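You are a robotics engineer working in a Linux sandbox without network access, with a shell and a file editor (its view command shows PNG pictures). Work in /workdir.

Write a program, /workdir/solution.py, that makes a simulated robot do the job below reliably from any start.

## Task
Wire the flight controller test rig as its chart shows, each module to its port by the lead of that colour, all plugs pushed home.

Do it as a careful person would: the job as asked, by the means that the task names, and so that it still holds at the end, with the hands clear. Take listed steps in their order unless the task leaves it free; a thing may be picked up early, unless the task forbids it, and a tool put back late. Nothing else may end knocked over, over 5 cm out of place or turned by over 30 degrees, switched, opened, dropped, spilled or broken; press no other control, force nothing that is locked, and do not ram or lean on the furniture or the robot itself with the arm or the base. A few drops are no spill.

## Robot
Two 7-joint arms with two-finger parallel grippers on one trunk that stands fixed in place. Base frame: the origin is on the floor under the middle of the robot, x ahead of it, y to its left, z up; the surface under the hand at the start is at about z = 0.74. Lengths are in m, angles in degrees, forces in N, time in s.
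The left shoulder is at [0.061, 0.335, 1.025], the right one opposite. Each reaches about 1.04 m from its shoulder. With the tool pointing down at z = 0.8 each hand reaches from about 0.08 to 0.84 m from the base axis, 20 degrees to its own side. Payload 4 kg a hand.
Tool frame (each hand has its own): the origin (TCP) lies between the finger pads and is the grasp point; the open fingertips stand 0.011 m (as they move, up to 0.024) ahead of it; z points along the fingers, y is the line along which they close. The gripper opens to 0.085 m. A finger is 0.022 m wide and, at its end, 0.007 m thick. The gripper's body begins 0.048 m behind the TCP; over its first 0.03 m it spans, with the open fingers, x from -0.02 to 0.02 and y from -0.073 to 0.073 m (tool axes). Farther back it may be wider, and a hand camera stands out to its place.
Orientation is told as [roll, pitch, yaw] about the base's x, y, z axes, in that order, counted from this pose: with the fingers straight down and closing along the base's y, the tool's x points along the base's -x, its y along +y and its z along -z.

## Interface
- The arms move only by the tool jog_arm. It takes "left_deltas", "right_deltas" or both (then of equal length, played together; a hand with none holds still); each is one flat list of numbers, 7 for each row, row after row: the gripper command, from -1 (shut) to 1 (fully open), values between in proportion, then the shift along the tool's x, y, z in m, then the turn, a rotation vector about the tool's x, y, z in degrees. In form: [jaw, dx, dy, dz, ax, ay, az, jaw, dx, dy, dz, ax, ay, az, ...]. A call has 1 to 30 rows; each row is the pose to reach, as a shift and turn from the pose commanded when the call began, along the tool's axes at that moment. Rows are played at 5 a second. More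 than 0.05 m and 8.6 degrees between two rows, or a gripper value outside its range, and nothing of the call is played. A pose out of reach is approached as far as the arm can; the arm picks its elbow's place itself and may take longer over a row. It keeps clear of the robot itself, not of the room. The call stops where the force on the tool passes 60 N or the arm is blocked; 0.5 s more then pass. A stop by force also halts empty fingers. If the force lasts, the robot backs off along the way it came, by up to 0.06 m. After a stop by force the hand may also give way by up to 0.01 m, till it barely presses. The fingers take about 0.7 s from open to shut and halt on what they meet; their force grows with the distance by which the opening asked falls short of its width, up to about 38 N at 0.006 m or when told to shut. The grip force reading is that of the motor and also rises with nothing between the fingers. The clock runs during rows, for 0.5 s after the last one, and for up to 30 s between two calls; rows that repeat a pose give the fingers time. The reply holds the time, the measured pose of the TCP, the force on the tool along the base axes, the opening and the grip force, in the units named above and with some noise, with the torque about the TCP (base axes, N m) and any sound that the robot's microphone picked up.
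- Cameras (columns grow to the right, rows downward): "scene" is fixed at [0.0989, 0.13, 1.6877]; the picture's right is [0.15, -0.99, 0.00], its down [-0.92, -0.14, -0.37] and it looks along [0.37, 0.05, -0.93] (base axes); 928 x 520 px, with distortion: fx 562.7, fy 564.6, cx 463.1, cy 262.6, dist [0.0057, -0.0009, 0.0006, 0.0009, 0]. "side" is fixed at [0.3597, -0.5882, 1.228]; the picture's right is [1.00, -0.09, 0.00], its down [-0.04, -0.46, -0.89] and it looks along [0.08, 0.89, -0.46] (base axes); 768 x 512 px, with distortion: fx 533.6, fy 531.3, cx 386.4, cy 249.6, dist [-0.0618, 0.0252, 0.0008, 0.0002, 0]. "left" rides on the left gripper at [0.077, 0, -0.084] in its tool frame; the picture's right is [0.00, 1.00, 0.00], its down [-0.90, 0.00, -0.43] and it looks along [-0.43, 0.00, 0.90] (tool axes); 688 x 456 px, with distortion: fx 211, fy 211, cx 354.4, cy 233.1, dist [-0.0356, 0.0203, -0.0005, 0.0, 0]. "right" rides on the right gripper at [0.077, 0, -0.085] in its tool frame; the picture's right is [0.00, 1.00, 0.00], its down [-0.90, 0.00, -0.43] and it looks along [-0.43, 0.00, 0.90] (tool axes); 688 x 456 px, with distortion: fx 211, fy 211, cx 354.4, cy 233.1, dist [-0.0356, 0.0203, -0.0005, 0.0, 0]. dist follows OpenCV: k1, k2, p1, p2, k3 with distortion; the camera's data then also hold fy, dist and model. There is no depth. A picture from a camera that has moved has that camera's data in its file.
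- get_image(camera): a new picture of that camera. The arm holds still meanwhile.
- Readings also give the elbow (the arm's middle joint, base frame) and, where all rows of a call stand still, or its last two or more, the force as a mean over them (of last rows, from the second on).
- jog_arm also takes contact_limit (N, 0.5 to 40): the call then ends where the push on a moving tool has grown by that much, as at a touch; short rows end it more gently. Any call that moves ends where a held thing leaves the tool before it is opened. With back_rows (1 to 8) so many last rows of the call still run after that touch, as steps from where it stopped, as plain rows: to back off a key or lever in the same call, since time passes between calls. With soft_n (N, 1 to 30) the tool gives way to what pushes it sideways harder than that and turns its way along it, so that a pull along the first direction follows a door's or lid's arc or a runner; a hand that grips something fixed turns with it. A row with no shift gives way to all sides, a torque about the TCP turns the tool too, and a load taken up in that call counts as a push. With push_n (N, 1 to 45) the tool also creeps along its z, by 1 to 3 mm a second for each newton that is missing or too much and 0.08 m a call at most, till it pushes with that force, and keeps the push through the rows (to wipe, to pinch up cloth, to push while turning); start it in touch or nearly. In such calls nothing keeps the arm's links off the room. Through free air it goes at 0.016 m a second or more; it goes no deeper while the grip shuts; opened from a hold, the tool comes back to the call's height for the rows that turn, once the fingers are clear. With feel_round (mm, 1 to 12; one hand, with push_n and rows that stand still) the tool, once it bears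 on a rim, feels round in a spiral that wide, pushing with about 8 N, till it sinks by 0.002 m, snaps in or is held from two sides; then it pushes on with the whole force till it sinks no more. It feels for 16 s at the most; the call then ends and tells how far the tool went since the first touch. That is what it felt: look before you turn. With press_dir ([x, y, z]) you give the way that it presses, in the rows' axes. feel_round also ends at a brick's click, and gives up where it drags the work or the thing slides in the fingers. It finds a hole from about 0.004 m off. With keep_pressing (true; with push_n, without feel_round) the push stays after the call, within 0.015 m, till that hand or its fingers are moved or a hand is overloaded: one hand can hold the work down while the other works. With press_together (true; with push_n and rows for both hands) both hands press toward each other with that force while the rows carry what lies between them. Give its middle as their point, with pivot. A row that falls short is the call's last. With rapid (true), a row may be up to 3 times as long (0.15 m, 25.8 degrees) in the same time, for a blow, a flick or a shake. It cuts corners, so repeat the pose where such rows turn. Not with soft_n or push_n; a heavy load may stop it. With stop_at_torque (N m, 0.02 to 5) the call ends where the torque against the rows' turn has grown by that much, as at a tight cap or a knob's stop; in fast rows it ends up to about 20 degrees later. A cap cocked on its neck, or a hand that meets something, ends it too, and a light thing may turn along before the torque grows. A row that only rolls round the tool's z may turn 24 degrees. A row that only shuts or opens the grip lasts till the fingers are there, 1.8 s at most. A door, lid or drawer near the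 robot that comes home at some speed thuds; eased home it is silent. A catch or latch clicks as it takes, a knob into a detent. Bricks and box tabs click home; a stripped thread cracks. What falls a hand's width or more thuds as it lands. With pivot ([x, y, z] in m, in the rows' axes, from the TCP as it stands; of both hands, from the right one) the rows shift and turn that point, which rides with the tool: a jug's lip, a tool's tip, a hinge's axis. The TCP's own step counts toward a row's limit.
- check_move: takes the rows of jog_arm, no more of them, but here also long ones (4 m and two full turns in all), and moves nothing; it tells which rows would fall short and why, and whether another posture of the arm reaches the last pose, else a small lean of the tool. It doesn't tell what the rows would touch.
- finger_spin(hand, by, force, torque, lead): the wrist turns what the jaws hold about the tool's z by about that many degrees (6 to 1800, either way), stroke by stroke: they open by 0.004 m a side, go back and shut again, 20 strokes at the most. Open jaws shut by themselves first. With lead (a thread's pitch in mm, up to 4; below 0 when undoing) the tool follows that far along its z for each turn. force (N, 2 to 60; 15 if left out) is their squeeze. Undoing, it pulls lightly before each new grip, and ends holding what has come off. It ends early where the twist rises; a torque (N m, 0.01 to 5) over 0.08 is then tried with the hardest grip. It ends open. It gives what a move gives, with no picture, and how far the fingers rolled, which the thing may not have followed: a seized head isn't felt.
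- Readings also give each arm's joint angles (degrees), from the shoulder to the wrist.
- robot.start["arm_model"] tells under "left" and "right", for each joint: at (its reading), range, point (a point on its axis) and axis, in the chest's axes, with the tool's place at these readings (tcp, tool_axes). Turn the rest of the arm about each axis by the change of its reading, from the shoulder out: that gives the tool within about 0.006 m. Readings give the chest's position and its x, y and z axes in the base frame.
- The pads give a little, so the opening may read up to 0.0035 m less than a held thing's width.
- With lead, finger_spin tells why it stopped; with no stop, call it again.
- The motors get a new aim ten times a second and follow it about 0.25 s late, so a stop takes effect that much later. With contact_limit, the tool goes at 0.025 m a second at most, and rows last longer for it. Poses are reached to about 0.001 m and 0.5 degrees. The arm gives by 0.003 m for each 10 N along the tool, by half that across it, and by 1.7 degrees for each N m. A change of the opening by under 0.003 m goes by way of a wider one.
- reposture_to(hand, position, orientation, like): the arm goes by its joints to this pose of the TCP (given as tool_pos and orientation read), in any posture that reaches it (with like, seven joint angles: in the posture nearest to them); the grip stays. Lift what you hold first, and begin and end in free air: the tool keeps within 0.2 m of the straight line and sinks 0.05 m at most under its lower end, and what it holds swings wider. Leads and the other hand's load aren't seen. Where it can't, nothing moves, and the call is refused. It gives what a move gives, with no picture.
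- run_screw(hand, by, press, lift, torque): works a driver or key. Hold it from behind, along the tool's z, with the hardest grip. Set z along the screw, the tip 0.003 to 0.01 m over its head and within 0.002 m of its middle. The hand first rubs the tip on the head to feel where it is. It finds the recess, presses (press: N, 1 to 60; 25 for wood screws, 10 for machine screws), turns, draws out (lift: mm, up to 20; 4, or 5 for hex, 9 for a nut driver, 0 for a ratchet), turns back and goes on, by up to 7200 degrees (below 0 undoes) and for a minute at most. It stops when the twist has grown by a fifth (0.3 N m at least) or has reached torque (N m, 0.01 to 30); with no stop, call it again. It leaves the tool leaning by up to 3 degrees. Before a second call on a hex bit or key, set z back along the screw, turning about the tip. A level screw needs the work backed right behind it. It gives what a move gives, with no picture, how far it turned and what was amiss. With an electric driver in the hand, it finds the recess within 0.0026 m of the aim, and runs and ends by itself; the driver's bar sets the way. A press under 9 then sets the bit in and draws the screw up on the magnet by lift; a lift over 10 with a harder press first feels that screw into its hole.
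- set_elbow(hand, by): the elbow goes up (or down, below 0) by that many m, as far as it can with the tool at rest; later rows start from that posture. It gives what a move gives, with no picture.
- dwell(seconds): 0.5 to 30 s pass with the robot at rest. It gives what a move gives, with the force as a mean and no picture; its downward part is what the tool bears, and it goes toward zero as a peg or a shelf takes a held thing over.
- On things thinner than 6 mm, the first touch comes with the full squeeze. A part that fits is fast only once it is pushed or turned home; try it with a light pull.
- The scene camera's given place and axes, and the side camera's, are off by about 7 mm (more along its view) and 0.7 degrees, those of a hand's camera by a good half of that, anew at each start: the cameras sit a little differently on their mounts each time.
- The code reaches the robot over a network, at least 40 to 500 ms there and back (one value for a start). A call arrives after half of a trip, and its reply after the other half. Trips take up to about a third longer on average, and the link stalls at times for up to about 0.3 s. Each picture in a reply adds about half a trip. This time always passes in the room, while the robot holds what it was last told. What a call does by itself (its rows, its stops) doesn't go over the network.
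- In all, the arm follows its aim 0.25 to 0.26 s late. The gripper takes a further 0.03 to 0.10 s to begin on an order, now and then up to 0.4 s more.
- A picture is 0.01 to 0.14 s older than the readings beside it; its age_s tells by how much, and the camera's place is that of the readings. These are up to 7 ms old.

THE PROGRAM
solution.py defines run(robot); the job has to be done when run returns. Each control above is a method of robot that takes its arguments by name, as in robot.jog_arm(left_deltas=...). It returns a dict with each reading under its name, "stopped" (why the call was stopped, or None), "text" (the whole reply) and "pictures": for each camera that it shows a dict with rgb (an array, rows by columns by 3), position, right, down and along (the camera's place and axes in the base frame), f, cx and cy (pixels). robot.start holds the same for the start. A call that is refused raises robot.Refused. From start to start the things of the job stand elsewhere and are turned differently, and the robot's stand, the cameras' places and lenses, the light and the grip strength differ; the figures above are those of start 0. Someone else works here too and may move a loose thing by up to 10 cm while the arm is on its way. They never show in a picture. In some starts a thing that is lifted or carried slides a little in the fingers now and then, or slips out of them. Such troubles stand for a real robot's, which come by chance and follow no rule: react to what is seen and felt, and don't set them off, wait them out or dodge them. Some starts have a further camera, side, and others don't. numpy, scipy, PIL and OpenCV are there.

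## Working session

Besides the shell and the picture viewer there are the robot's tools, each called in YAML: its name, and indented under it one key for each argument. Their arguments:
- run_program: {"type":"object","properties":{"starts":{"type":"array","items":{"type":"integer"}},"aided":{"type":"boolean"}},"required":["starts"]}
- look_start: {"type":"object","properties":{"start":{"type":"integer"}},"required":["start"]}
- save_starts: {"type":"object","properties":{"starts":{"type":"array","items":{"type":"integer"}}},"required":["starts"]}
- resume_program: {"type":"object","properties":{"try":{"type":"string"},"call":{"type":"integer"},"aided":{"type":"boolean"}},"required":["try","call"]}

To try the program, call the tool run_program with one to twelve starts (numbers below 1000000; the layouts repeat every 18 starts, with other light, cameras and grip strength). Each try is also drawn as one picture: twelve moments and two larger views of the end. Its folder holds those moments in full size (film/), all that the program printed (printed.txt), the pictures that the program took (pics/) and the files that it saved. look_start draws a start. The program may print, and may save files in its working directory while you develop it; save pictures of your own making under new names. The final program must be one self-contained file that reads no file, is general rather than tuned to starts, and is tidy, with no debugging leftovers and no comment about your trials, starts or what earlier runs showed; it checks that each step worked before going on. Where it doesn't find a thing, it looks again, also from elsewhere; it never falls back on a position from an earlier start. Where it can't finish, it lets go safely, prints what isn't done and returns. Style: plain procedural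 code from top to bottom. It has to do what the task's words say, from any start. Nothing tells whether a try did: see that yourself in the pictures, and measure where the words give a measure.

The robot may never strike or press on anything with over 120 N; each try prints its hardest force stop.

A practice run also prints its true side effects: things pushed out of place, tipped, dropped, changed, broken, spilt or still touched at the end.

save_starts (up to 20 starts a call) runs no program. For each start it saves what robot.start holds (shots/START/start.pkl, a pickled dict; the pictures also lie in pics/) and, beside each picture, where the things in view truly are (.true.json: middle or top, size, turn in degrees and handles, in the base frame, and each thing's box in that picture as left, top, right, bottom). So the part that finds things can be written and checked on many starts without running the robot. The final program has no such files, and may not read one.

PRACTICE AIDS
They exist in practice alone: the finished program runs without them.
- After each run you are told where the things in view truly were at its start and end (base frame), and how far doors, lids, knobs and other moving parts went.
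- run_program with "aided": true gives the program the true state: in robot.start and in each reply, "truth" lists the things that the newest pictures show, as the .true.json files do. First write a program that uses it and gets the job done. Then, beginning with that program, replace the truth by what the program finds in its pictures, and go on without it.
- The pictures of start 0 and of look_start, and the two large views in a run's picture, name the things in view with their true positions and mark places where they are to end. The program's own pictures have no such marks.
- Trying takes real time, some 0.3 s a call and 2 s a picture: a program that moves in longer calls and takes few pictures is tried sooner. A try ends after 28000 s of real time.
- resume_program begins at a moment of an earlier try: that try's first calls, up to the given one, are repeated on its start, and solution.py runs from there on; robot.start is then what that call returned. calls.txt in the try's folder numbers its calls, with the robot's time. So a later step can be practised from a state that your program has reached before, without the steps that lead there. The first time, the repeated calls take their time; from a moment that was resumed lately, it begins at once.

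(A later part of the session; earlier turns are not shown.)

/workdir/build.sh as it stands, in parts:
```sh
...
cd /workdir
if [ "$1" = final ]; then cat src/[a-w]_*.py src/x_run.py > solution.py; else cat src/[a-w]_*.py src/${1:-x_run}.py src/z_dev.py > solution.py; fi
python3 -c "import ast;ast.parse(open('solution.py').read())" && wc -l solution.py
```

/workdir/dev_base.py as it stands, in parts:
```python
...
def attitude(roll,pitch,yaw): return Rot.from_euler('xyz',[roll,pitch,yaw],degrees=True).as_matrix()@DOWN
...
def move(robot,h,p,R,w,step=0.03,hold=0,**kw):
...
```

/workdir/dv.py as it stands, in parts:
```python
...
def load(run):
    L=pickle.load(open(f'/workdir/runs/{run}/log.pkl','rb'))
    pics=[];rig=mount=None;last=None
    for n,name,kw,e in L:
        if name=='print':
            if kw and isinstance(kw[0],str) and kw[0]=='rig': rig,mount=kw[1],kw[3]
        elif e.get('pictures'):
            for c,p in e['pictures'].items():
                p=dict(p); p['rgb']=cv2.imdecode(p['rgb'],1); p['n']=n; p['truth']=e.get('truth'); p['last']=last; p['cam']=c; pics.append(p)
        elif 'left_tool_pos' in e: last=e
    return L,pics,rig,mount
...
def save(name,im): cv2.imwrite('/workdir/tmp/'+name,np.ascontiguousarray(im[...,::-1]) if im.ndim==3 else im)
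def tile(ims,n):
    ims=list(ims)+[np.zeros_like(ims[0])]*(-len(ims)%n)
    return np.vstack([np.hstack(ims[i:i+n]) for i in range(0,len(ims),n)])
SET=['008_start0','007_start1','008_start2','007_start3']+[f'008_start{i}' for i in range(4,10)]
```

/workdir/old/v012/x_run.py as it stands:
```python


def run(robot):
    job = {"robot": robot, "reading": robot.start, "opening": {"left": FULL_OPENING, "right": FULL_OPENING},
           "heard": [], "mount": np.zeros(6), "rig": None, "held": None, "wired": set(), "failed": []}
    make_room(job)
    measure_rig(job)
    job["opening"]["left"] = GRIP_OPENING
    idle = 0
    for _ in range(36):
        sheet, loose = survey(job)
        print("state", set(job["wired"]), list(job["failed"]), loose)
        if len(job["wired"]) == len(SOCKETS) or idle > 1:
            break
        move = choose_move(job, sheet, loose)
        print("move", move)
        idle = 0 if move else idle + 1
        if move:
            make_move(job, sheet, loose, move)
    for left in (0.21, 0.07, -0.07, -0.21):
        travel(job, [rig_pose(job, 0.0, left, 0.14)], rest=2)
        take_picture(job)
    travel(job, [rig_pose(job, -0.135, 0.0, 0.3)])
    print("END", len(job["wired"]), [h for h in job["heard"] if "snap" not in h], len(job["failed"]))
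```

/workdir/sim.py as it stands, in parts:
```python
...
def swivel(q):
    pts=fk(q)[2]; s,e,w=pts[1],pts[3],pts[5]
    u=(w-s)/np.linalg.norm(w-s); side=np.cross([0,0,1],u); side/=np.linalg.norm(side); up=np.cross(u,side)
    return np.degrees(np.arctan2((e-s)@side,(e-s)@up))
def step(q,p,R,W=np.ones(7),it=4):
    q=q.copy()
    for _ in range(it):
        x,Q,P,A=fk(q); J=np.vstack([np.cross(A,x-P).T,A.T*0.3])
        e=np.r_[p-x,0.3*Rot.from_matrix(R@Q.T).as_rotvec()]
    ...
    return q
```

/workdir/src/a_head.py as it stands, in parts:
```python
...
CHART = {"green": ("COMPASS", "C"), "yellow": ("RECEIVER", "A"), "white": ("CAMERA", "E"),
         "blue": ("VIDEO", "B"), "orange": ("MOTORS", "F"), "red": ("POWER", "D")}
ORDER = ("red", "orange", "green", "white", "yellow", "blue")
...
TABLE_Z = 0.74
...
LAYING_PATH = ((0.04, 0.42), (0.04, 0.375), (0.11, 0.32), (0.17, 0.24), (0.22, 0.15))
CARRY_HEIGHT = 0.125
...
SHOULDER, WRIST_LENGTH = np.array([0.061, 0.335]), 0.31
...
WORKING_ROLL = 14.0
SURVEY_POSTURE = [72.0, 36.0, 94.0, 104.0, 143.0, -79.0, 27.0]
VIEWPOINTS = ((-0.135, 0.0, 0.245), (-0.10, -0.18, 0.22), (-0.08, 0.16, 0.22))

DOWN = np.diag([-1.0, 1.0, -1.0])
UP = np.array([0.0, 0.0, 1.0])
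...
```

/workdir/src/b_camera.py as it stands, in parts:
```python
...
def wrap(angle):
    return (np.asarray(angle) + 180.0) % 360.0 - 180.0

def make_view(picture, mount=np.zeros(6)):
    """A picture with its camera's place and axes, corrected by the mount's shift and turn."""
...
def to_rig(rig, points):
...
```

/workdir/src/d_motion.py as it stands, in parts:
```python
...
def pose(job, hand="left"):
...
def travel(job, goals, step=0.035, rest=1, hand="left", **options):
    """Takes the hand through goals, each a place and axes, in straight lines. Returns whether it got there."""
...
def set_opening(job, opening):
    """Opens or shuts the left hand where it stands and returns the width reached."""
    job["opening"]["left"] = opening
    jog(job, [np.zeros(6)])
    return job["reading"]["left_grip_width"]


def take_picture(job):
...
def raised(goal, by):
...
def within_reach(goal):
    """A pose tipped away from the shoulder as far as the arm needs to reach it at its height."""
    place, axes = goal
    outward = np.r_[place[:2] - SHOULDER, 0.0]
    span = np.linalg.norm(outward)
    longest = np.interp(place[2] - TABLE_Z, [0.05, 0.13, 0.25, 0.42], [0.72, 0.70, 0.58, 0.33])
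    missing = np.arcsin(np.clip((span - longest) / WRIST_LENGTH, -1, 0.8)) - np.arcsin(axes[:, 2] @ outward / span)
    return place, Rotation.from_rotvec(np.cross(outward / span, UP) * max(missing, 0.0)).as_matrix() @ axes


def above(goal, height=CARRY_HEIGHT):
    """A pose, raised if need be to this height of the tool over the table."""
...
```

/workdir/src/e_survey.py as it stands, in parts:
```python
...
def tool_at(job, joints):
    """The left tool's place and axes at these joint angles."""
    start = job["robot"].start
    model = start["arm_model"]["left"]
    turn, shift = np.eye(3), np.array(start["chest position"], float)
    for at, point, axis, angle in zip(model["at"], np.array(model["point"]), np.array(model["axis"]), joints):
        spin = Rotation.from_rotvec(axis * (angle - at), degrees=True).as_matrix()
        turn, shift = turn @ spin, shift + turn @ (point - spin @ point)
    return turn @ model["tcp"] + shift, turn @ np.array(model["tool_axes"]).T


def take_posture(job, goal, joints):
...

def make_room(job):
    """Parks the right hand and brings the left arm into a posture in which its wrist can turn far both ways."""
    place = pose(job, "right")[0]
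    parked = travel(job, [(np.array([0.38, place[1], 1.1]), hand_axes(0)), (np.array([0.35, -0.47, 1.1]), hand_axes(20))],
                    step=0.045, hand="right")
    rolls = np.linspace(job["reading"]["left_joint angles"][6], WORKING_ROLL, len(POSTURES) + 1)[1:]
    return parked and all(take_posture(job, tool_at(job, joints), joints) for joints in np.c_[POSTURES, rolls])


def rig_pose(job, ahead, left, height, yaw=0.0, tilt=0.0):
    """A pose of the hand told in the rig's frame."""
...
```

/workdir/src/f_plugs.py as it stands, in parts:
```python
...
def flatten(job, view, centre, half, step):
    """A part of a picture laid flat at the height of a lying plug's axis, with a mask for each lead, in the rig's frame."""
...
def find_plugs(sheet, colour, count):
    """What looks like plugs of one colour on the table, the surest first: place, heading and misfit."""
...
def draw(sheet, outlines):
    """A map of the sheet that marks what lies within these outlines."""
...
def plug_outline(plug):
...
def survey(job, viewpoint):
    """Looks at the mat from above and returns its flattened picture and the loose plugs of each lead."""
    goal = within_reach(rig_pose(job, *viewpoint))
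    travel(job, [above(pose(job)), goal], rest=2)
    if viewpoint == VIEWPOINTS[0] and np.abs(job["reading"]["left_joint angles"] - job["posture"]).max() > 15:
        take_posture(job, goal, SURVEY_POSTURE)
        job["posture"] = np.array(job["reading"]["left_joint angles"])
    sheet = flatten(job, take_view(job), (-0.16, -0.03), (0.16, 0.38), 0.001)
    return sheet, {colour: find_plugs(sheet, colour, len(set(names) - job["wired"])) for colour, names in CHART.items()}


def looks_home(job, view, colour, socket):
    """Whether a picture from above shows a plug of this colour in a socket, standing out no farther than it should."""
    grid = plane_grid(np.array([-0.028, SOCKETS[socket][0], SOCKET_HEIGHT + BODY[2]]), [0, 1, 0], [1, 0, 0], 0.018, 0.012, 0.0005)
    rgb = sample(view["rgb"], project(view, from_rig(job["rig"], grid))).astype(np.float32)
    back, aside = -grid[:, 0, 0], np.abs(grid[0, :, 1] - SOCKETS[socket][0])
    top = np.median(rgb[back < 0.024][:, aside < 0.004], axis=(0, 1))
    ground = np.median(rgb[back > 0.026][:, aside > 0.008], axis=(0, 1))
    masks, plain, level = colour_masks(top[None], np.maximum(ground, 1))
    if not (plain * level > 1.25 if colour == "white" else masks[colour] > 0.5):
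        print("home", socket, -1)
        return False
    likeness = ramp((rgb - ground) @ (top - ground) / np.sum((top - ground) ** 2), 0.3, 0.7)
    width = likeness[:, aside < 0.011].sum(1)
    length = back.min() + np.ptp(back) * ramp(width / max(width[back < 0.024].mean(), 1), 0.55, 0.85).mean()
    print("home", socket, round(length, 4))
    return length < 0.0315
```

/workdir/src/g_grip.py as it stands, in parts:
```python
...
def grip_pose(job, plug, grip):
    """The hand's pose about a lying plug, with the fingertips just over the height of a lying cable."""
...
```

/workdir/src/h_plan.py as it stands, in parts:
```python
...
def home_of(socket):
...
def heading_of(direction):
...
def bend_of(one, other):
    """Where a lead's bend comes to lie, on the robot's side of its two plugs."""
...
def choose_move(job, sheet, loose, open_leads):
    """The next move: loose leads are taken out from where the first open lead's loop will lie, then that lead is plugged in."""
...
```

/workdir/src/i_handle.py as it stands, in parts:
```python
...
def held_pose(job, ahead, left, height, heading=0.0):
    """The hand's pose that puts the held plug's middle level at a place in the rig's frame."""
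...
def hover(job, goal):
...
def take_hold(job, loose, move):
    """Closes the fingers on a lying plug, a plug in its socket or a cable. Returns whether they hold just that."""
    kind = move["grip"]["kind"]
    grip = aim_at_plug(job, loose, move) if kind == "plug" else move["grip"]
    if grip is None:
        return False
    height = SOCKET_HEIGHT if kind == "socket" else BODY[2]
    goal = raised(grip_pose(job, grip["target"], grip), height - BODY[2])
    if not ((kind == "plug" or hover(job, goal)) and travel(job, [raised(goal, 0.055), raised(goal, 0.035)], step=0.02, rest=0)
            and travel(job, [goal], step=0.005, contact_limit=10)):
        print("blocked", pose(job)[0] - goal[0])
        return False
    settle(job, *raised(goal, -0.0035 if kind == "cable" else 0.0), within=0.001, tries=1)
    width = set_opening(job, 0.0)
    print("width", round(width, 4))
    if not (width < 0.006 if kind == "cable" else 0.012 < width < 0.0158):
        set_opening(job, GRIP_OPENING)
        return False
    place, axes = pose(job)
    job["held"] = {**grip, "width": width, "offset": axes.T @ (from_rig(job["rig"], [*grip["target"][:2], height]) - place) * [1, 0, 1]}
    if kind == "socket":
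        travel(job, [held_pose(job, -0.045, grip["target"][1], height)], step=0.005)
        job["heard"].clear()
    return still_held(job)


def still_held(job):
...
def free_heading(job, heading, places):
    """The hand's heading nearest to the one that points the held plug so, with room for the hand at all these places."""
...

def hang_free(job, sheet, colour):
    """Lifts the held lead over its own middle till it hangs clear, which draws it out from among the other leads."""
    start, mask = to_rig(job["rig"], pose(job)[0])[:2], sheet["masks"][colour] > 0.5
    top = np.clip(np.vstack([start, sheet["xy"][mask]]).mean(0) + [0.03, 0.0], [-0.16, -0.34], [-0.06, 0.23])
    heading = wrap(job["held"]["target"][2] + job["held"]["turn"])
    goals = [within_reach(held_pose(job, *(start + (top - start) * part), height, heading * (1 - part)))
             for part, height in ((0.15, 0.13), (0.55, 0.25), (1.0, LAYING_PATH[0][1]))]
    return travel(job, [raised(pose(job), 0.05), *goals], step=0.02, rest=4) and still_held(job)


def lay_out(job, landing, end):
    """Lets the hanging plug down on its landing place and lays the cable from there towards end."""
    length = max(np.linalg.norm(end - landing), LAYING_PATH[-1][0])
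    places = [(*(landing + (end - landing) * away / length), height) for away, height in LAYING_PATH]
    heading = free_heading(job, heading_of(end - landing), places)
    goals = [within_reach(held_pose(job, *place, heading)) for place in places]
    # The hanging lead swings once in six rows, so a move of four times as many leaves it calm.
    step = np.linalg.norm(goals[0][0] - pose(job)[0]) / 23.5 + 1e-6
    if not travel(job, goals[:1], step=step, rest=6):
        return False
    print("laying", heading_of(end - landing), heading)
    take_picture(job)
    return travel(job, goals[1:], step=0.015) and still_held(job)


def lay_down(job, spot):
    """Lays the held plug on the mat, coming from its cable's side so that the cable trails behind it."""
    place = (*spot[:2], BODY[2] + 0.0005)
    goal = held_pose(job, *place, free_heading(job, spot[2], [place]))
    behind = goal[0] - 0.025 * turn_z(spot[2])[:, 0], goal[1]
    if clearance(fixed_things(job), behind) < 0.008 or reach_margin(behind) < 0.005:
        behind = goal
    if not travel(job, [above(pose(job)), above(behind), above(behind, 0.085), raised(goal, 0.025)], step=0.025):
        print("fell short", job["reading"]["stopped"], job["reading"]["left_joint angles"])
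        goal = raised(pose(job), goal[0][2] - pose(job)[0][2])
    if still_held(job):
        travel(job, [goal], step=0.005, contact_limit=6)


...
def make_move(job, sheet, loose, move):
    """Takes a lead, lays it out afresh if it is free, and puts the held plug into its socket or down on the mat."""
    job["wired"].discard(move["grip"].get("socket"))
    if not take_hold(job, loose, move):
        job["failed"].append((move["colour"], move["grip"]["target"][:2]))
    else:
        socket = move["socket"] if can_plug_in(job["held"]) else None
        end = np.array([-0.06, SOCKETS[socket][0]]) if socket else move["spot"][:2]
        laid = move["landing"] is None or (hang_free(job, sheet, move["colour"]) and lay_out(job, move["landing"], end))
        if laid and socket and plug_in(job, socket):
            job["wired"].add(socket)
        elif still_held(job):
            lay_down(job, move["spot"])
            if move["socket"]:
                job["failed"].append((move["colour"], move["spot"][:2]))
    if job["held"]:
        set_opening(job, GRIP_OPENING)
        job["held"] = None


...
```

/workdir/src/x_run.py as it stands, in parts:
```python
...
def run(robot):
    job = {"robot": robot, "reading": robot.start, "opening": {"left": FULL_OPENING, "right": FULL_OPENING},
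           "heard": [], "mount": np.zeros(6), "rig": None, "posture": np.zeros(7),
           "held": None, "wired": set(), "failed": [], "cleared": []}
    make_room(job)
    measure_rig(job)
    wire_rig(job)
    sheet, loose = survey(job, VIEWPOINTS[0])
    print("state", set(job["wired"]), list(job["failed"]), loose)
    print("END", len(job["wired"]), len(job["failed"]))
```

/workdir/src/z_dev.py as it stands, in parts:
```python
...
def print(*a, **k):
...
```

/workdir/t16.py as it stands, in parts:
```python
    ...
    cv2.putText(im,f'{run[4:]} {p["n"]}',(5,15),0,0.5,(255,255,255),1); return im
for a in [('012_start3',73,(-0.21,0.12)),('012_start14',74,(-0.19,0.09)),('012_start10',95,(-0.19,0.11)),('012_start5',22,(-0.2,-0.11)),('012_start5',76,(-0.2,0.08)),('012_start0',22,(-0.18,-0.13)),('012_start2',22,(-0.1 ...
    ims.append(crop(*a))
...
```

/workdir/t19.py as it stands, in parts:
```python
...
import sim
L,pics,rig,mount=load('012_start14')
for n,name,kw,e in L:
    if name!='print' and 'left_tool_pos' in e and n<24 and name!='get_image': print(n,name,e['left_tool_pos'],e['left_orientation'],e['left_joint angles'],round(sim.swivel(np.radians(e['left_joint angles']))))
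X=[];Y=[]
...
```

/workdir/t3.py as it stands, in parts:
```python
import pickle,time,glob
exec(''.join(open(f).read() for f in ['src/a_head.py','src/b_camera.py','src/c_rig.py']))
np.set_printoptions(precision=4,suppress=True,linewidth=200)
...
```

```bash
cd /workdir && sed -i 's/return length < 0.0315/return length < 0.0305/' src/f_plugs.py && cat > t23.py <<'E'
# offline: planner + kinematics with a fake robot.  t23.py first last [x y]
import dv,sim,kin,copy
from dv import *
exec(open('src/x_run.py').read(),dv.__dict__)
COL={'red':(220,40,40),'orange':(240,130,30),'green':(40,170,70),'white':(240,240,240),'yellow':(240,210,30),'blue':(40,90,220)}
class Fake:
    def __init__(s,q): s.q=np.radians(q); s.Q=[]; s.w=0.024; s.bad=[]; s.job=None
    def reading(s,text=''):
        p,R=sim.fk(s.q)[:2]
        return {'left_tool_pos':p,'left_orientation':Rotation.from_matrix(R@DOWN).as_euler('xyz',degrees=True),'left_joint angles':np.degrees(s.q),'stopped':None,'text':text,'left_grip_width':s.w}
    def jog_arm(s,left_deltas,**o):
        p0,R0=sim.fk(s.q)[:2]; rows=np.array(left_deltas).reshape(-1,7)
        for r in rows:
            p,R=p0+R0@r[1:4],R0@Rotation.from_rotvec(r[4:],degrees=True).as_matrix()
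            s.q=sim.step(s.q,p,R); s.Q.append(s.q)
        e=np.linalg.norm(sim.fk(s.q)[0]-p)
        if e>0.003: s.bad.append((round(e,3),p.round(2),np.degrees(s.q).round()))
        s.w=0.014 if rows[0,0]<-0.9 else 0.024
        return s.reading('heard: snap' if o.get('contact_limit')==18 else '')
    def reposture_to(s,hand,position,orientation,like):
        s.q=sim.step(np.radians(like),np.array(position),attitude(*orientation),it=12); return s.reading()
dv.print=lambda *a:None
dv.take_picture=lambda job:None
dv.aim_at_plug=lambda job,loose,move:(dv.hover(job,grip_pose(job,move['grip']['target'],move['grip'])),move['grip'])[1]
rows=[]
SET+=['012_start10','012_start14']
for r in SET[int(sys.argv[1]):int(sys.argv[2])]:
    L,pics,rig,mount=load(r); job={'rig':rig,'wired':set(),'failed':[],'cleared':[],'heard':[],'opening':{'left':0.024},'held':None,'posture':np.zeros(7)}
    sheet=flatten(job,make_view(pics[7],mount),(-0.16,-0.03),(0.16,0.38),0.001)
    loose={c:find_plugs(sheet,c,2) for c in CHART}
    if len(sys.argv)>3: job['rig']=rig=np.array([float(sys.argv[3]),float(sys.argv[4]),0.74,0])
    R=job['robot']=Fake([82,28,90,103,151,-79,14]); job['reading']=R.reading()
    line=[];ims=[];rep=0
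    for k in range(30):
        op=[c for c in ORDER if not set(CHART[c])<=job['wired']]
        if not op: break
        goal=within_reach(rig_pose(job,*VIEWPOINTS[0])); travel(job,[above(pose(job)),goal])
        if np.abs(job['reading']['left_joint angles']-job['posture']).max()>15:
            take_posture(job,goal,SURVEY_POSTURE); job['posture']=np.array(job['reading']['left_joint angles']); rep+=1
        t0=time.time(); m=choose_move(job,sheet,loose,op); dt=time.time()-t0
        if m is None: line.append('NONE'); break
        c=m['colour']; n0=len(R.Q); make_move(job,sheet,loose,m); D=np.degrees(R.Q[n0:])
        inn=m['socket'] in job['wired']
        A=home_of(m['socket']) if inn else m['spot'][:2]
        B=m['landing'] if m['landing'] is not None else home_of([n for n in CHART[c] if n!=m['socket']][0])
        f=lambda p:'%d,%d'%(-p[0]*100,p[1]*100)
        warn=''.join(f' !j{j+1}={D[:,j][np.abs(D[:,j]).argmax()]:.0f}' for j,lim in ((0,110),(3,143),(4,173),(5,114),(6,170)) if np.abs(D[:,j]).max()>lim)+(' !flip' if D[:,5].max()>-8 else '')+(' !j4<' if D[:,3].min()<15 else '')
        line.append(f"{c[0].upper()}{m['socket'][:3] if inn else '('+f(A)+')'}"+('' if m['landing'] is None else '/'+f(B))+f":{m['cost']:.0f}+{m['grip']['cost']:.0f}"+warn)
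        b=bend_of(A,B)
        loose[c]=([] if inn else [np.r_[m['spot'],0]])+([] if m['landing'] is None else [np.r_[B,heading_of(B-(A+b)/2),0]])
        mk=draw(sheet,[plug_outline(p) for p in loose[c]]).astype(np.uint8)
        pts=np.rint((np.array([A,b,B])-sheet['xy'][0,0])/0.001).astype(np.int32)[:,::-1]
        cv2.polylines(mk,[np.ascontiguousarray(pts)],False,1,3); sheet['masks'][c]=mk.astype(np.float32)
        im=np.full(mk.shape+(3,),70,np.uint8)
        for cc in CHART: im[sheet['masks'][cc]>0.4]=COL[cc]
        if m['landing'] is not None: ims.append(cv2.resize(im[::-1,::-1],None,fx=0.3,fy=0.3,interpolation=cv2.INTER_AREA))
    P=np.array([sim.fk(q)[2] for q in R.Q[::3]])
    print(r,rig[:2].round(2),len(line),'rep',rep,'wall',(rig[1]+0.34-P[:,[3,5],1].max(0)).round(2),'elbow xmin',P[:,3,0].min().round(2),' '.join(line),R.bad[:3]); rows+=ims+[ims[0]*0]*(-len(ims)%8)
save('m.png',tile(rows,8))
E
time python3 t23.py 0 12
```

```text
008_start0 [0.55 0.16] 14 rep 2 wall [0.22 0.1 ] elbow xmin -0.07 Y(22,-24)/21,-4:2+3 !j1=121 RPOW/7,0:4+0 !j1=110 RD:0+0 OMOT/10,-1:0+0 OF:0+0 W(19,1)/21,-18:1+0 !j6=-117 GC/10,21:0+0 GCOM:0+0 WCAM/10,-3:0+0 WE:0+0 YREC/13,-3:0+0 !j1=120 YA:0+0 BVID/15,-1:1+0 !j1=123 BB:0+0 []
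007_start1 [0.55 0.21] 14 rep 4 wall [0.29 0.09] elbow xmin -0.06 B(22,-1)/21,-27:1+0 !j1=113 Y(22,-18)/10,-33:4+0 !j1=114 RD/13,-21:0+0 RPOW:0+0 OF/12,-25:0+0 OMOT:0+0 GCOM/7,4:6+0 GC:0+0 WCAM/9,-3:0+0 !j6=-117 WE:0+0 YREC/10,-4:0+0 !j1=122 YA:0+0 BVID/15,-1:1+0 !j1=110 BB:0+0 []
008_start2 [0.6  0.16] 15 rep 2 wall [0.27 0.09] elbow xmin -0.04 B(9,-34)/22,-22:2+0 !j1=125 Y(22,21)/22,3:4+0 !j1=112 RD/9,-21:2+0 RPOW:0+0 OF/15,-28:0+0 OMOT:0+0 W(12,-4)/13,-24:0+0 GC/12,21:0+0 GCOM:0+0 WCAM/10,-3:0+0 WE:0+0 YREC/12,-3:0+0 YA:0+0 BVID/15,-1:1+0 !j1=117 BB:0+0 []
007_start3 [0.55 0.26] 30 rep 24 wall [0.22 0.1 ] elbow xmin 0.0 Y(22,-4)/19,-30:1+0 !j6=-116 RD/10,-25:0+0 RPOW:0+0 OF/12,-24:1+0 OMOT:0+0 GC/9,21:0+0 GCOM:0+0 W(16,-4)/9,13:1+0 !j1=175 !j5=175 !flip W(16,-4)/9,13:1+0 !j1=175 !j5=175 !flip W(16,-4)/9,13:1+0 !j1=175 !j5=175 !flip W(16,-4)/9,13:1+0 !j1=175 !j5=175 !flip W(16,-4)/9,13:1+0 !j1=175 !j5=175 !flip W(16,-4)/9,13:1+0 !j1=175 !j5=175 !flip W(16,-4)/9,13:1+0 !j1=175 !j5=175 !flip W(16,-4)/9,13:1+0 !j1=175 !j5=175 !flip W(16,-4)/9,13:1+0 !j1=175 !j5=175 !flip W(16,-4)/9,13:1+0 !j1=175 !j5=175 !flip W(16,-4)/9,13:1+0 !j1=175 !j5=175 !flip W(16,-4)/9,13:1+0 !j1=175 !j5=175 !flip W(16,-4)/9,13:1+0 !j1=175 !j5=175 !flip W(16,-4)/9,13:1+0 !j1=175 !j5=175 !flip W(16,-4)/9,13:1+0 !j1=175 !j5=175 !flip W(16,-4)/9,13:1+0 !j1=175 !j5=175 !flip W(16,-4)/9,13:1+0 !j1=175 !j5=175 !flip W(16,-4)/9,13:1+0 !j1=175 !j5=175 !flip W(16,-4)/9,13:1+0 !j1=175 !j5=175 !flip W(16,-4)/9,13:1+0 !j1=175 !j5=175 !flip W(16,-4)/9,13:1+0 !j1=175 !j5=175 !flip W(16,-4)/9,13:1+0 !j1=175 !j5=175 !flip W(16,-4)/9,13:1+0 !j1=175 !j5=175 !flip [(np.float64(0.005), array([0.46, 0.36, 1.18]), array([102.,  -4., 110.,  82., 175., -84.,  91.])), (np.float64(0.011), array([0.49, 0.2 , 0.91]), array([175.,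 -25., 166., 102., 175., -51.,  70.])), (np.float64(0.059), array([0.38, 0.22, 0.79]), array([175., -28., 172., 133., 175., -13.,  35.]))]
008_start4 [0.55 0.16] 15 rep 2 wall [0.26 0.09] elbow xmin -0.08 Y(22,-4)/19,-30:0+0 !j1=114 B(9,-34)/22,-21:3+0 !j1=132 RD/13,-22:0+0 RPOW:0+0 OF/12,-25:0+0 OMOT:0+0 W(10,-21)/15,-1:1+0 GC/13,21:0+0 GCOM:0+0 WCAM/10,-3:0+0 !j1=112 WE:0+0 YREC/13,-3:0+0 !j1=123 YA:0+0 BVID/15,-1:1+0 !j1=127 BB:0+0 []
008_start5 [0.6  0.25] 15 rep 2 wall [0.23 0.09] elbow xmin -0.01 Y(22,-4)/21,-30:1+0 RD/12,-16:3+0 RPOW:0+0 OMOT/15,0:0+1 OF:0+0 W(22,21)/15,-3:0+0 !j6=-117 GC/13,19:0+0 GCOM:0+0 WE/9,13:1+0 WCAM:0+0 Y(22,0)/15,22:1+0 !j1=175 !j5=175 !flip YA/15,22:1+0 YREC:0+0 BVID/15,-1:1+0 !j1=112 BB:0+0 [(np.float64(0.011), array([0.46, 0.46, 1.18]), array([ 93.,  -4., 114.,  82., 175., -80.,  50.])), (np.float64(0.007), array([0.37, 0.26, 0.8 ]), array([175., -27., 171., 136., 175., -13.,  51.])), (np.float64(0.01), array([0.37, 0.26, 0.77]), array([175., -32., 171., 137., 175.,  -7.,  51.]))]
008_start6 [0.65 0.16] 13 rep 2 wall [0.21 0.1 ] elbow xmin -0.05 Y(19,-6)/21,-31:4+0 !j1=114 RD/7,-25:1+0 RPOW:0+0 OMOT/12,-3:2+0 OF:0+0 GC/9,19:0+0 GCOM:0+0 WCAM/10,-3:0+1 WE:0+0 YREC/13,-3:0+0 !j1=112 YA:0+0 BVID/15,-1:1+0 !j1=116 BB:0+0 []
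008_start7 [0.65 0.16] 15 rep 2 wall [0.21 0.1 ] elbow xmin -0.04 Y(22,-1)/21,-27:2+0 !j1=112 B(22,-15)/15,-33:5+0 RPOW/13,-6:0+0 RD:0+0 OMOT/13,-3:1+0 OF:0+0 W(15,-25)/16,-4:1+0 GC/13,19:0+0 GCOM:0+0 WCAM/10,-3:0+0 WE:0+0 YREC/13,-3:0+0 !j1=111 YA:0+0 BVID/15,-1:1+0 !j1=114 BB:0+0 []
008_start8 [0.65 0.16] 14 rep 2 wall [0.24 0.09] elbow xmin -0.04 Y(22,-4)/19,-30:0+0 !j1=112 B(16,-4)/13,-30:3+0 RPOW/10,-7:0+0 RD:0+0 OMOT/9,-1:0+0 OF:0+0 GC/13,18:0+0 GCOM:0+0 WCAM/9,-3:0+0 WE:0+0 YA/15,22:1+0 YREC:0+0 BVID/15,-1:1+0 !j1=112 BB:0+0 []
008_start9 [0.55 0.16] 13 rep 3 wall [0.25 0.1 ] elbow xmin -0.09 Y(9,-34)/22,-21:4+0 !j1=127 RD/13,-18:0+0 RPOW:0+0 OMOT/13,-3:0+0 OF:0+0 GC/9,19:1+0 GCOM:0+0 WCAM/10,-3:0+0 !j6=-114 WE:0+0 YREC/13,-3:0+0 !j1=128 YA:0+0 BVID/15,-1:1+0 !j1=124 BB:0+0 []
012_start10 [0.5  0.16] 30 rep 24 wall [0.13 0.1 ] elbow xmin -0.08 B(9,-34)/22,-22:2+0 !j1=131 Y(22,-4)/19,-30:4+0 !j1=116 !j6=-115 RPOW/12,-6:0+0 !j1=122 RD:0+0 OF/12,-25:0+0 !j6=-117 OMOT:0+0 W(15,-3)/12,-22:0+0 !j6=-117 G(21,1)/12,18:0+0 !j1=175 !j4=145 !j5=175 !flip G(21,1)/12,18:0+0 !j1=175 !j4=145 !j5=175 !flip G(21,1)/12,18:0+0 !j1=175 !j4=145 !j5=175 !flip G(21,1)/12,18:0+0 !j1=175 !j4=145 !j5=175 !flip G(21,1)/12,18:0+0 !j1=175 !j4=145 !j5=175 !flip G(21,1)/12,18:0+0 !j1=175 !j4=145 !j5=175 !flip G(21,1)/12,18:0+0 !j1=175 !j4=145 !j5=175 !flip G(21,1)/12,18:0+0 !j1=175 !j4=145 !j5=175 !flip G(21,1)/12,18:0+0 !j1=175 !j4=145 !j5=175 !flip G(21,1)/12,18:0+0 !j1=175 !j4=145 !j5=175 !flip G(21,1)/12,18:0+0 !j1=175 !j4=145 !j5=175 !flip G(21,1)/12,18:0+0 !j1=175 !j4=145 !j5=175 !flip G(21,1)/12,18:0+0 !j1=175 !j4=145 !j5=175 !flip G(21,1)/12,18:0+0 !j1=175 !j4=145 !j5=175 !flip G(21,1)/12,18:0+0 !j1=175 !j4=145 !j5=175 !flip G(21,1)/12,18:0+0 !j1=175 !j4=145 !j5=175 !flip G(21,1)/12,18:0+0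 !j1=175 !j4=145 !j5=175 !flip G(21,1)/12,18:0+0 !j1=175 !j4=145 !j5=175 !flip G(21,1)/12,18:0+0 !j1=175 !j4=145 !j5=175 !flip G(21,1)/12,18:0+0 !j1=175 !j4=145 !j5=175 !flip G(21,1)/12,18:0+0 !j1=175 !j4=145 !j5=175 !flip G(21,1)/12,18:0+0 !j1=175 !j4=145 !j5=175 !flip G(21,1)/12,18:0+0 !j1=175 !j4=145 !j5=175 !flip [(np.float64(0.009), array([0.44, 0.18, 0.91]), array([175., -20., 161., 111., 175., -46.,  52.])), (np.float64(0.154), array([0.28, 0.17, 0.8 ]), array([175., -20., 175., 145., 175.,  -1., -28.])), (np.float64(0.026), array([0.36, 0.3 , 0.77]), array([175., -31., 174., 145., 175.,  12., -27.]))]
012_start14 [0.5  0.26] 30 rep 25 wall [0.17 0.1 ] elbow xmin -0.03 Y(21,-7)/18,-33:4+0 !j6=-117 RD/7,-27:1+0 RPOW:0+0 OMOT/15,0:0+0 !j1=115 OF:0+0 W(21,24)/16,-1:0+0 !j4=144 !j6=-117 G(12,0)/12,21:0+0 !j1=175 !j5=175 !flip G(12,1)/12,21:0+0 !j1=175 !j5=175 !flip G(12,1)/12,21:0+0 !j1=175 !j5=175 !flip G(12,1)/12,21:0+0 !j1=175 !j5=175 !flip G(12,1)/12,21:0+0 !j1=175 !j5=175 !flip G(12,1)/12,21:0+0 !j1=175 !j5=175 !flip G(12,1)/12,21:0+0 !j1=175 !j5=175 !flip G(12,1)/12,21:0+0 !j1=175 !j5=175 !flip G(12,1)/12,21:0+0 !j1=175 !j5=175 !flip G(12,1)/12,21:0+0 !j1=175 !j5=175 !flip G(12,1)/12,21:0+0 !j1=175 !j5=175 !flip G(12,1)/12,21:0+0 !j1=175 !j5=175 !flip G(12,1)/12,21:0+0 !j1=175 !j5=175 !flip G(12,1)/12,21:0+0 !j1=175 !j5=175 !flip G(12,1)/12,21:0+0 !j1=175 !j5=175 !flip G(12,1)/12,21:0+0 !j1=175 !j5=175 !flip G(12,1)/12,21:0+0 !j1=175 !j5=175 !flip G(12,1)/12,21:0+0 !j1=175 !j5=175 !flip G(12,1)/12,21:0+0 !j1=175 !j5=175 !flip G(12,1)/12,21:0+0 !j1=175 !j5=175 !flip G(12,1)/12,21:0+0 !j1=175 !j5=175 !flip G(12,1)/12,21:0+0 !j1=175 !j5=175 !flip G(12,1)/12,21:0+0 !j1=175 !j5=175 !flip G(12,1)/12,21:0+0 !j1=175 !j5=175 !flip [(np.float64(0.006), array([0.36, 0.26,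 0.99]), array([ 53.,   5.,  43., 115., 175., -62.,  -9.])), (np.float64(0.013), array([0.43, 0.28, 0.91]), array([172., -15., 169., 117., 175., -42.,  35.])), (np.float64(0.037), array([0.37, 0.26, 0.8 ]), array([175., -26., 175., 136., 175., -11.,  23.]))]
real	3m20.922s
user	3m12.241s
sys	0m7.583s
```

```bash
cd /workdir && python3 - <<'E'
def sub(f,a,b):
    s=open(f).read(); assert s.count(a)==1,(f,a,s.count(a)); open(f,'w').write(s.replace(a,b))
sub('src/a_head.py','''SURVEY_POSTURE = [72.0, 36.0, 94.0, 104.0, 143.0, -79.0, 27.0]
''','''# Joint angles at which the arm is at ease, and how far each may stray for the same strain.
EASY_POSTURE = np.array([55.0, 45.0, 75.0, 100.0, 135.0, -65.0, 20.0])
EASY_SPREAD = np.array([25.0, 30.0, 200.0, 200.0, 25.0, 35.0, 200.0])
''')
sub('src/d_motion.py','''    """A pose tipped away from the shoulder as far as the arm needs to reach it at its height."""
    place, axes = goal
    outward = np.r_[place[:2] - SHOULDER, 0.0]
    span = np.linalg.norm(outward)
    longest = np.interp(place[2] - TABLE_Z, [0.05, 0.13, 0.25, 0.42], [0.72, 0.70, 0.58, 0.33])
    missing = np.arcsin(np.clip((span - longest) / WRIST_LENGTH, -1, 0.8)) - np.arcsin(axes[:, 2] @ outward / span)
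    return place, Rotation.from_rotvec(np.cross(outward / span, UP) * max(missing, 0.0)).as_matrix() @ axes
''','''    """A pose tipped from or towards the shoulder so that the wrist stays where the arm reaches well at that height."""
    place, axes = goal
    outward = np.r_[place[:2] - SHOULDER, 0.0]
    span = np.linalg.norm(outward)
    shortest, longest = (np.interp(place[2] - TABLE_Z, [0.05, 0.13, 0.25, 0.42], limits)
                         for limits in ([0.2, 0.28, 0.32, 0.40], [0.72, 0.70, 0.60, 0.47]))
    slant = axes[:, 2] @ outward / span
    wanted = np.clip(slant, min((span - longest) / WRIST_LENGTH, 0.8), max((span - shortest) / WRIST_LENGTH, 0.0))
    turn = np.cross(outward / span, UP) * (np.arcsin(wanted) - np.arcsin(slant))
    return place, Rotation.from_rotvec(turn).as_matrix() @ axes
''')
sub('src/e_survey.py','''def make_room(job):''','''def ease_arm(job):
    """Swings the elbow back to where the joints have most room, if it has strayed; the hand ends where it was."""
    place, axes = pose(job)

    def strain(joints):
        at, at_axes = tool_at(job, joints)
        turn = Rotation.from_matrix(at_axes.T @ axes).as_rotvec()
        return np.r_[(at - place) * 300, turn * 100, (joints - EASY_POSTURE) / EASY_SPREAD]

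    now = np.array(job["reading"]["left_joint angles"])
    joints = least_squares(strain, now if now[5] < 0 else EASY_POSTURE, bounds=(-174.9, 174.9), max_nfev=60).x
    if np.abs(joints - now).max() > 14:
        take_posture(job, (place, axes), joints)


def make_room(job):''')
sub('src/e_survey.py','''least_squares(strain, now if now[5] < 0 else EASY_POSTURE, bounds=(-174.9, 174.9), max_nfev=60)''','''least_squares(strain, now if now[5] < 0 else EASY_POSTURE, max_nfev=60)''')
sub('src/f_plugs.py','''    goal = within_reach(rig_pose(job, *viewpoint))
    travel(job, [above(pose(job)), goal], rest=2)
    if viewpoint == VIEWPOINTS[0] and np.abs(job["reading"]["left_joint angles"] - job["posture"]).max() > 15:
        take_posture(job, goal, SURVEY_POSTURE)
        job["posture"] = np.array(job["reading"]["left_joint angles"])
''','''    travel(job, [above(pose(job)), within_reach(rig_pose(job, *viewpoint))], rest=2)
    ease_arm(job)
''')
sub('src/x_run.py',''' "posture": np.zeros(7),''','')
sub('src/i_handle.py','''    heading = wrap(job["held"]["target"][2] + job["held"]["turn"])
''','''    outward = top - to_rig(job["rig"], [*SHOULDER, 0.0])[:2]
    top += outward * max(0.0, 0.37 / np.linalg.norm(outward) - 1)
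    heading = wrap(job["held"]["target"][2] + job["held"]["turn"])
''')
sub('src/i_handle.py','''    return travel(job, [raised(pose(job), 0.05), *goals], step=0.02, rest=4) and still_held(job)
''','''    if not travel(job, [raised(pose(job), 0.05), goals[0]], step=0.02):
        return False
    ease_arm(job)
    return travel(job, goals[1:], step=0.02, rest=4) and still_held(job)
''')
sub('src/i_handle.py','''    # The hanging lead swings''','''    ease_arm(job)
    # The hanging lead swings''')
sub('src/i_handle.py','''    print("laying", heading_of(end - landing), heading)
''','''    ease_arm(job)
    print("laying", heading_of(end - landing), heading)
''')
sub('src/i_handle.py','''    return travel(job, goals[1:], step=0.015) and still_held(job)
''','''    laid = travel(job, goals[1:], step=0.015) and still_held(job)
    ease_arm(job)
    return laid
''')
E
cat > fake.py <<'E'
import dv,sim,kin,copy,inspect
from dv import *
exec(open('src/x_run.py').read(),dv.__dict__)
class Fake:
    start={'arm_model':{'left':sim.M},'chest position':sim.C}
    def __init__(s,q): s.q=np.radians(q); s.Q=[]; s.w=0.024; s.bad=[]; s.rep=[]; s.tag=[]
    def reading(s,text=''):
        p,R=sim.fk(s.q)[:2]
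        return {'left_tool_pos':p,'left_orientation':Rotation.from_matrix(R@DOWN).as_euler('xyz',degrees=True),'left_joint angles':np.degrees(s.q),'stopped':None,'text':text,'left_grip_width':s.w}
    def jog_arm(s,left_deltas,**o):
        p0,R0=sim.fk(s.q)[:2]; rows=np.array(left_deltas).reshape(-1,7); f=sys._getframe(3)
        for r in rows:
            p,R=p0+R0@r[1:4],R0@Rotation.from_rotvec(r[4:],degrees=True).as_matrix()
            s.q=sim.step(s.q,p,R,it=2); s.Q.append(s.q); s.tag.append(f.f_code.co_name)
        e=np.linalg.norm(sim.fk(s.q)[0]-p)
        if e>0.003: s.bad.append(f'{e:.3f}@{p.round(2)}')
        s.w=0.014 if rows[0,0]<-0.9 else 0.024
        return s.reading('heard: snap' if o.get('contact_limit')==18 else '')
    def reposture_to(s,hand,position,orientation,like):
        q=sim.step(np.radians(like),np.array(position),attitude(*orientation),it=6)
        s.rep.append((sys._getframe(3).f_code.co_name,sys._getframe(3).f_lineno,np.degrees(np.abs(q-s.q).max()),np.linalg.norm(sim.fk((q+s.q)/2)[0]-position))); s.q=q; return s.reading()
dv.print=lambda *a:None
dv.take_picture=lambda job:None
dv.aim_at_plug=lambda job,loose,move:(dv.hover(job,grip_pose(job,move['grip']['target'],move['grip'])),move['grip'])[1]
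def warn(R,n0):
    D=np.degrees(R.Q[n0:]); T=R.tag[n0:]; out=''
    for name,v,lim in (('j1',D[:,0],100),('j2',-D[:,1],-8),('j4',D[:,3],143),('j4<',-D[:,3],-15),('j5',D[:,4],173),('j6',-D[:,5],114),('flip',D[:,5],-12),('j7',np.abs(D[:,6]),170)):
        if v.max()>lim: out+=f' !{name}={abs(v.max()):.0f}@{T[v.argmax()][:7]}'
    return out
E
cat > t24.py <<'E'
from fake import *
from collections import defaultdict
rng=np.random.default_rng(0); REP=defaultdict(list)
for x,y in ((0.4975,0.255),(0.4975,0.155),(0.6475,0.155),(0.6475,0.255)):
  print('layout',x,y)
  for colour,u,socket,land in (('white',0.26,'CAMERA',(-0.1,-0.03)),('white',0.26,'E',(-0.1,0.14)),('white',0.24,None,(-0.12,-0.24)),('orange',0.15,'MOTORS',(-0.12,-0.01)),('orange',0.15,'F',(-0.12,-0.27)),
        ('green',0.05,'C',(-0.1,0.21)),('green',0.05,'COMPASS',(-0.1,0.04)),('red',-0.06,'D',(-0.09,-0.24)),('red',-0.06,'POWER',(-0.1,-0.06)),('yellow',-0.16,None,(-0.2,-0.3)),('yellow',-0.2,'RECEIVER',(-0.13,-0.03)),('blue',-0.27,'VIDEO',(-0.15,-0.01)),('blue',-0.27,'B',(-0.12,-0.15))):
    job={'rig':np.array([x,y,0.74,0]),'wired':set(),'failed':[],'cleared':[],'heard':[],'opening':{'left':0.024},'held':None}
    R=job['robot']=Fake([82,28,90,103,151,-79,14]); job['reading']=R.reading()
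    travel(job,[within_reach(rig_pose(job,*VIEWPOINTS[0]))]); ease_arm(job); R.rep=[]; n0=len(R.Q)
    d=rng.uniform(0.05,0.17); t=np.array([-d,u,rng.uniform(-25,25),0])
    sheet={'masks':{colour:np.ones((1,1))},'xy':np.array([[[-d-0.16,u]]])}
    grip={'kind':'plug','target':t,'turn':0,'along':-0.0035,'tilt':7 if x>0.5 else 0,'lean':0}
    spot=np.array([-0.21,land[1]+0.22,40]) if colour!='white' else np.array([-0.15,-0.03,40])
    make_move(job,sheet,None,{'colour':colour,'grip':grip,'socket':socket,'landing':np.array(land),'spot':spot})
    travel(job,[above(pose(job)),within_reach(rig_pose(job,*VIEWPOINTS[0]))])
    P=np.array([sim.fk(q)[2] for q in R.Q[n0::3]]); S=[sim.swivel(q) for q in R.Q[n0::3]]
    print(' ',colour,socket,'sw %.0f..%.0f'%(min(S),max(S)),'wall',(y+0.34-P[:,[3,5],1].max(0)).round(2),warn(R,n0),R.bad[:2] or '')
    for a in R.rep: REP[a[:2]].append(a[2:])
for k,v in REP.items(): print(k,len(v),np.max(v,0).round(3))
E
time python3 t24.py
```

```text
layout 0.4975 0.255
  white CAMERA sw -80..-40 wall [0.32 0.08]  !j6=117@lay_out 
  white E sw -74..-27 wall [0.33 0.08]  
  white None sw -84..-19 wall [0.35 0.08]  !j6=117@lay_out ['0.004@[0.37 0.05 1.18]']
  orange MOTORS sw -82..-38 wall [0.4  0.17]  !j6=115@lay_out 
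  orange F sw -80..-8 wall [0.31 0.17]  !j2=6@<module !j5=174@<module !j6=117@lay_out ['0.006@[0.39 0.01 1.18]']
  green C sw -67..-26 wall [0.34 0.16]  
  green COMPASS sw -76..-41 wall [0.34 0.1 ]  !j6=117@lay_out 
  red D sw -75..-14 wall [0.35 0.34]  !j2=6@<module !j5=174@<module !j6=117@lay_out ['0.004@[0.41 0.05 1.18]']
  red POWER sw -74..-28 wall [0.39 0.34]  
  yellow None sw -77..-17 wall [0.36 0.34]  !j1=110@lay_out !j6=117@lay_out 
  yellow RECEIVER sw -72..-18 wall [0.34 0.15]  
  blue VIDEO sw -84..11 wall [0.21 0.13]  !j2=9@lay_dow !j5=175@lay_out ['0.027@[0.36 0.22 1.18]', '0.003@[0.36 0.25 0.98]']
  blue B sw -80..-26 wall [0.4  0.28]  !j6=115@lay_out 
layout 0.4975 0.155
  white CAMERA sw -78..-40 wall [0.29 0.08]  !j6=117@lay_out 
  white E sw -79..-25 wall [0.27 0.08]  
  white None sw -79..-18 wall [0.28 0.09]  !j6=117@lay_out ['0.003@[ 0.37 -0.05  1.18]']
  orange MOTORS sw -73..-35 wall [0.35 0.19]  
  orange F sw -87..-10 wall [0.24 0.19]  !j6=117@lay_out 
  green C sw -75..-24 wall [0.25 0.16]  !j6=116@lay_out 
  green COMPASS sw -75..-39 wall [0.31 0.1 ]  !j6=117@lay_out 
  red D sw -83..-13 wall [0.27 0.34]  !j1=100@hang_fr !j6=117@lay_out 
  red POWER sw -73..-26 wall [0.29 0.34]  !j1=100@hang_fr !j6=117@lay_out 
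  yellow None sw -76..-6 wall [0.22 0.34]  !j5=175@<module 
  yellow RECEIVER sw -74..-23 wall [0.27 0.15]  !j6=116@lay_out 
  blue VIDEO sw -78..-8 wall [0.22 0.34]  !j2=8@lay_out !j5=175@lay_out 
  blue B sw -73..-17 wall [0.28 0.28]  
layout 0.6475 0.155
  white CAMERA sw -93..-32 wall [0.25 0.06]  !j6=117@lay_out 
  white E sw -69..-34 wall [0.26 0.07]  
  white None sw -82..-23 wall [0.27 0.11]  
  orange MOTORS sw -58..-36 wall [0.3  0.17]  
  orange F sw -75..-30 wall [0.3  0.18]  
  green C sw -51..-37 wall [0.26 0.14]  
  green COMPASS sw -71..-44 wall [0.29 0.1 ]  
  red D sw -70..-27 wall [0.33 0.34]  
  red POWER sw -59..-35 wall [0.33 0.34]  
  yellow None sw -68..-21 wall [0.31 0.34]  
  yellow RECEIVER sw -62..-34 wall [0.3  0.15]  
  blue VIDEO sw -64..-27 wall [0.29 0.34]  
  blue B sw -64..-32 wall [0.36 0.28]  
layout 0.6475 0.255
  white CAMERA sw -88..-34 wall [0.29 0.08]  !j6=117@lay_out 
  white E sw -62..-36 wall [0.3  0.08]  
  white None sw -98..-24 wall [0.32 0.11]  !j6=117@lay_out 
  orange MOTORS sw -65..-37 wall [0.36 0.19]  
  orange F sw -94..-31 wall [0.36 0.19]  
  green C sw -64..-39 wall [0.31 0.14]  
  green COMPASS sw -83..-36 wall [0.3 0.1]  !j6=117@lay_out 
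  red D sw -70..-29 wall [0.41 0.34]  
  red POWER sw -57..-35 wall [0.4  0.34]  
  yellow None sw -74..-23 wall [0.39 0.34]  
  yellow RECEIVER sw -66..-37 wall [0.35 0.15]  
  blue VIDEO sw -54..-33 wall [0.39 0.34]  
  blue B sw -64..-35 wall [0.43 0.28]  
('lay_out', 875) 31 [48.653  0.018]
('lay_out', 879) 11 [41.394  0.026]
('hang_free', 860) 20 [53.085  0.043]
('lay_out', 870) 15 [35.599  0.012]
real	0m35.575s
user	0m35.311s
sys	0m0.149s
```

```bash
cd /workdir && python3 - <<'E'
s=open('src/i_handle.py').read()
a=s.index('def hang_free('); b=s.index('def lay_down(')
s=s[:a]+'''def lift_point(job, sheet, colour):
    """The place over which the held lead is lifted: near its middle, away from the wall, the rig and the shoulder."""
    lead = np.vstack([job["held"]["target"][:2], sheet["xy"][sheet["masks"][colour] > 0.5]])
    place = np.clip(lead.mean(0) + [0.03, 0.0], [-0.16, -0.34], [-0.06, 0.195])
    outward = place - to_rig(job["rig"], [*SHOULDER, 0.0])[:2]
    return place + outward * max(0.0, 0.37 / np.linalg.norm(outward) - 1)


def lay_out(job, start, landing, end):
    """Lifts the held lead till it hangs clear, which draws it out from among the others, and lays it out afresh.

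    Its other plug is let down on the landing place, and the cable is laid from there towards end."""
    length = max(np.linalg.norm(end - landing), LAYING_PATH[-1][0])
    lifting = [(*start, height) for height in (CARRY_HEIGHT, 0.25, LAYING_PATH[0][1])]
    laying = [(*(landing + (end - landing) * away / length), height) for away, height in LAYING_PATH]
    heading = free_heading(job, heading_of(end - landing), lifting + laying)
    print("laying", round(heading_of(end - landing)), round(heading))
    lifting, laying = ([within_reach(held_pose(job, *place, heading)) for place in places] for places in (lifting, laying))
    turning = [raised(pose(job), 0.05), within_reach((lifting[0][0], pose(job)[1])), lifting[0]]
    # The hanging lead swings once in six rows, so crossing over in four times as many leaves it calm.
    crossing_step = np.linalg.norm(laying[0][0] - lifting[-1][0]) / 23.5 + 1e-6
    for goals, step, rest in ((turning, 0.025, 1), (lifting[1:], 0.02, 2), (laying[:1], crossing_step, 6), (laying[1:], 0.015, 1)):
        if not (travel(job, goals, step, rest) and still_held(job)):
            print("short", job["reading"]["stopped"], job["reading"]["left_joint angles"])
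            return False
        ease_arm(job)
        if rest > 1: take_picture(job)
    return True


'''+s[b:]
s=s.replace('''(hang_free(job, sheet, move["colour"]) and lay_out(job, move["landing"], end))''','''lay_out(job, lift_point(job, sheet, move["colour"]), move["landing"], end)''')
open('src/i_handle.py','w').write(s)
E
sed -i "s/s.rep.append((sys._getframe(3).f_code.co_name,sys._getframe(3).f_lineno,/s.rep.append((sys._getframe(3).f_code.co_name,sys._getframe(3).f_locals.get('step',0) if sys._getframe(3).f_locals.get('rest')!=6 else 'cross',/" fake.py
python3 t24.py | grep -v "\]  *$" | cut -c1-170; python3 t24.py | tail -5
```

```text
layout 0.4975 0.255
  white CAMERA sw -76..-40 wall [0.32 0.08]  !j6=117@lay_out 
  white None sw -77..-18 wall [0.35 0.1 ]  !j6=117@lay_out 
  orange MOTORS sw -83..-32 wall [0.35 0.17]  !j6=117@lay_out 
  orange F sw -74..-14 wall [0.35 0.17]  !j2=6@<module !j5=174@<module !j6=117@lay_out ['0.004@[0.39 0.01 1.18]']
  red D sw -88..-14 wall [0.35 0.34]  !j2=6@<module !j5=174@<module !j6=117@lay_out 
  yellow None sw -94..-28 wall [0.41 0.34]  !j1=110@lay_out !j6=117@lay_out 
  yellow RECEIVER sw -88..-29 wall [0.37 0.15]  !j6=116@lay_out 
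  blue VIDEO sw -84..12 wall [0.2  0.13]  !j2=10@lay_dow !j5=175@lay_out ['0.028@[0.36 0.22 1.18]']
  blue B sw -92..-17 wall [0.35 0.28]  !j6=115@lay_out 
layout 0.4975 0.155
  white CAMERA sw -74..-40 wall [0.32 0.08]  !j6=117@lay_out 
  white None sw -76..-20 wall [0.29 0.1 ]  !j6=117@lay_out 
  orange MOTORS sw -77..-31 wall [0.29 0.19]  !j6=117@lay_out 
  green C sw -68..-38 wall [0.32 0.16]  !j6=116@lay_out 
  green COMPASS sw -78..-32 wall [0.28 0.1 ]  !j6=117@lay_out 
  red D sw -85..-10 wall [0.24 0.34]  !j6=117@lay_out 
  red POWER sw -64..-7 wall [0.22 0.34]  !j2=8@lay_out !j5=175@lay_out 
  yellow None sw -88..-6 wall [0.22 0.34]  !j5=175@<module 
  yellow RECEIVER sw -84..-10 wall [0.22 0.15]  !j2=8@lay_out !j5=173@lay_out 
  blue VIDEO sw -78..-7 wall [0.21 0.34]  !j2=7@lay_out !j5=175@lay_out 
layout 0.6475 0.155
  white None sw -84..-23 wall [0.32 0.11]  !j6=115@lay_out 
layout 0.6475 0.255
('lay_out', 0.015) 16 [42.635  0.026]
('lay_out', 0.025) 31 [61.049  0.055]
('lay_out', 0.02) 17 [43.549  0.013]
('lay_out', 'cross') 19 [54.286  0.021]
  blue B sw -70..-27 wall [0.39 0.28]  
('lay_out', 0.015) 16 [42.635  0.026]
('lay_out', 0.025) 31 [61.049  0.055]
('lay_out', 0.02) 17 [43.549  0.013]
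('lay_out', 'cross') 19 [54.286  0.021]
```

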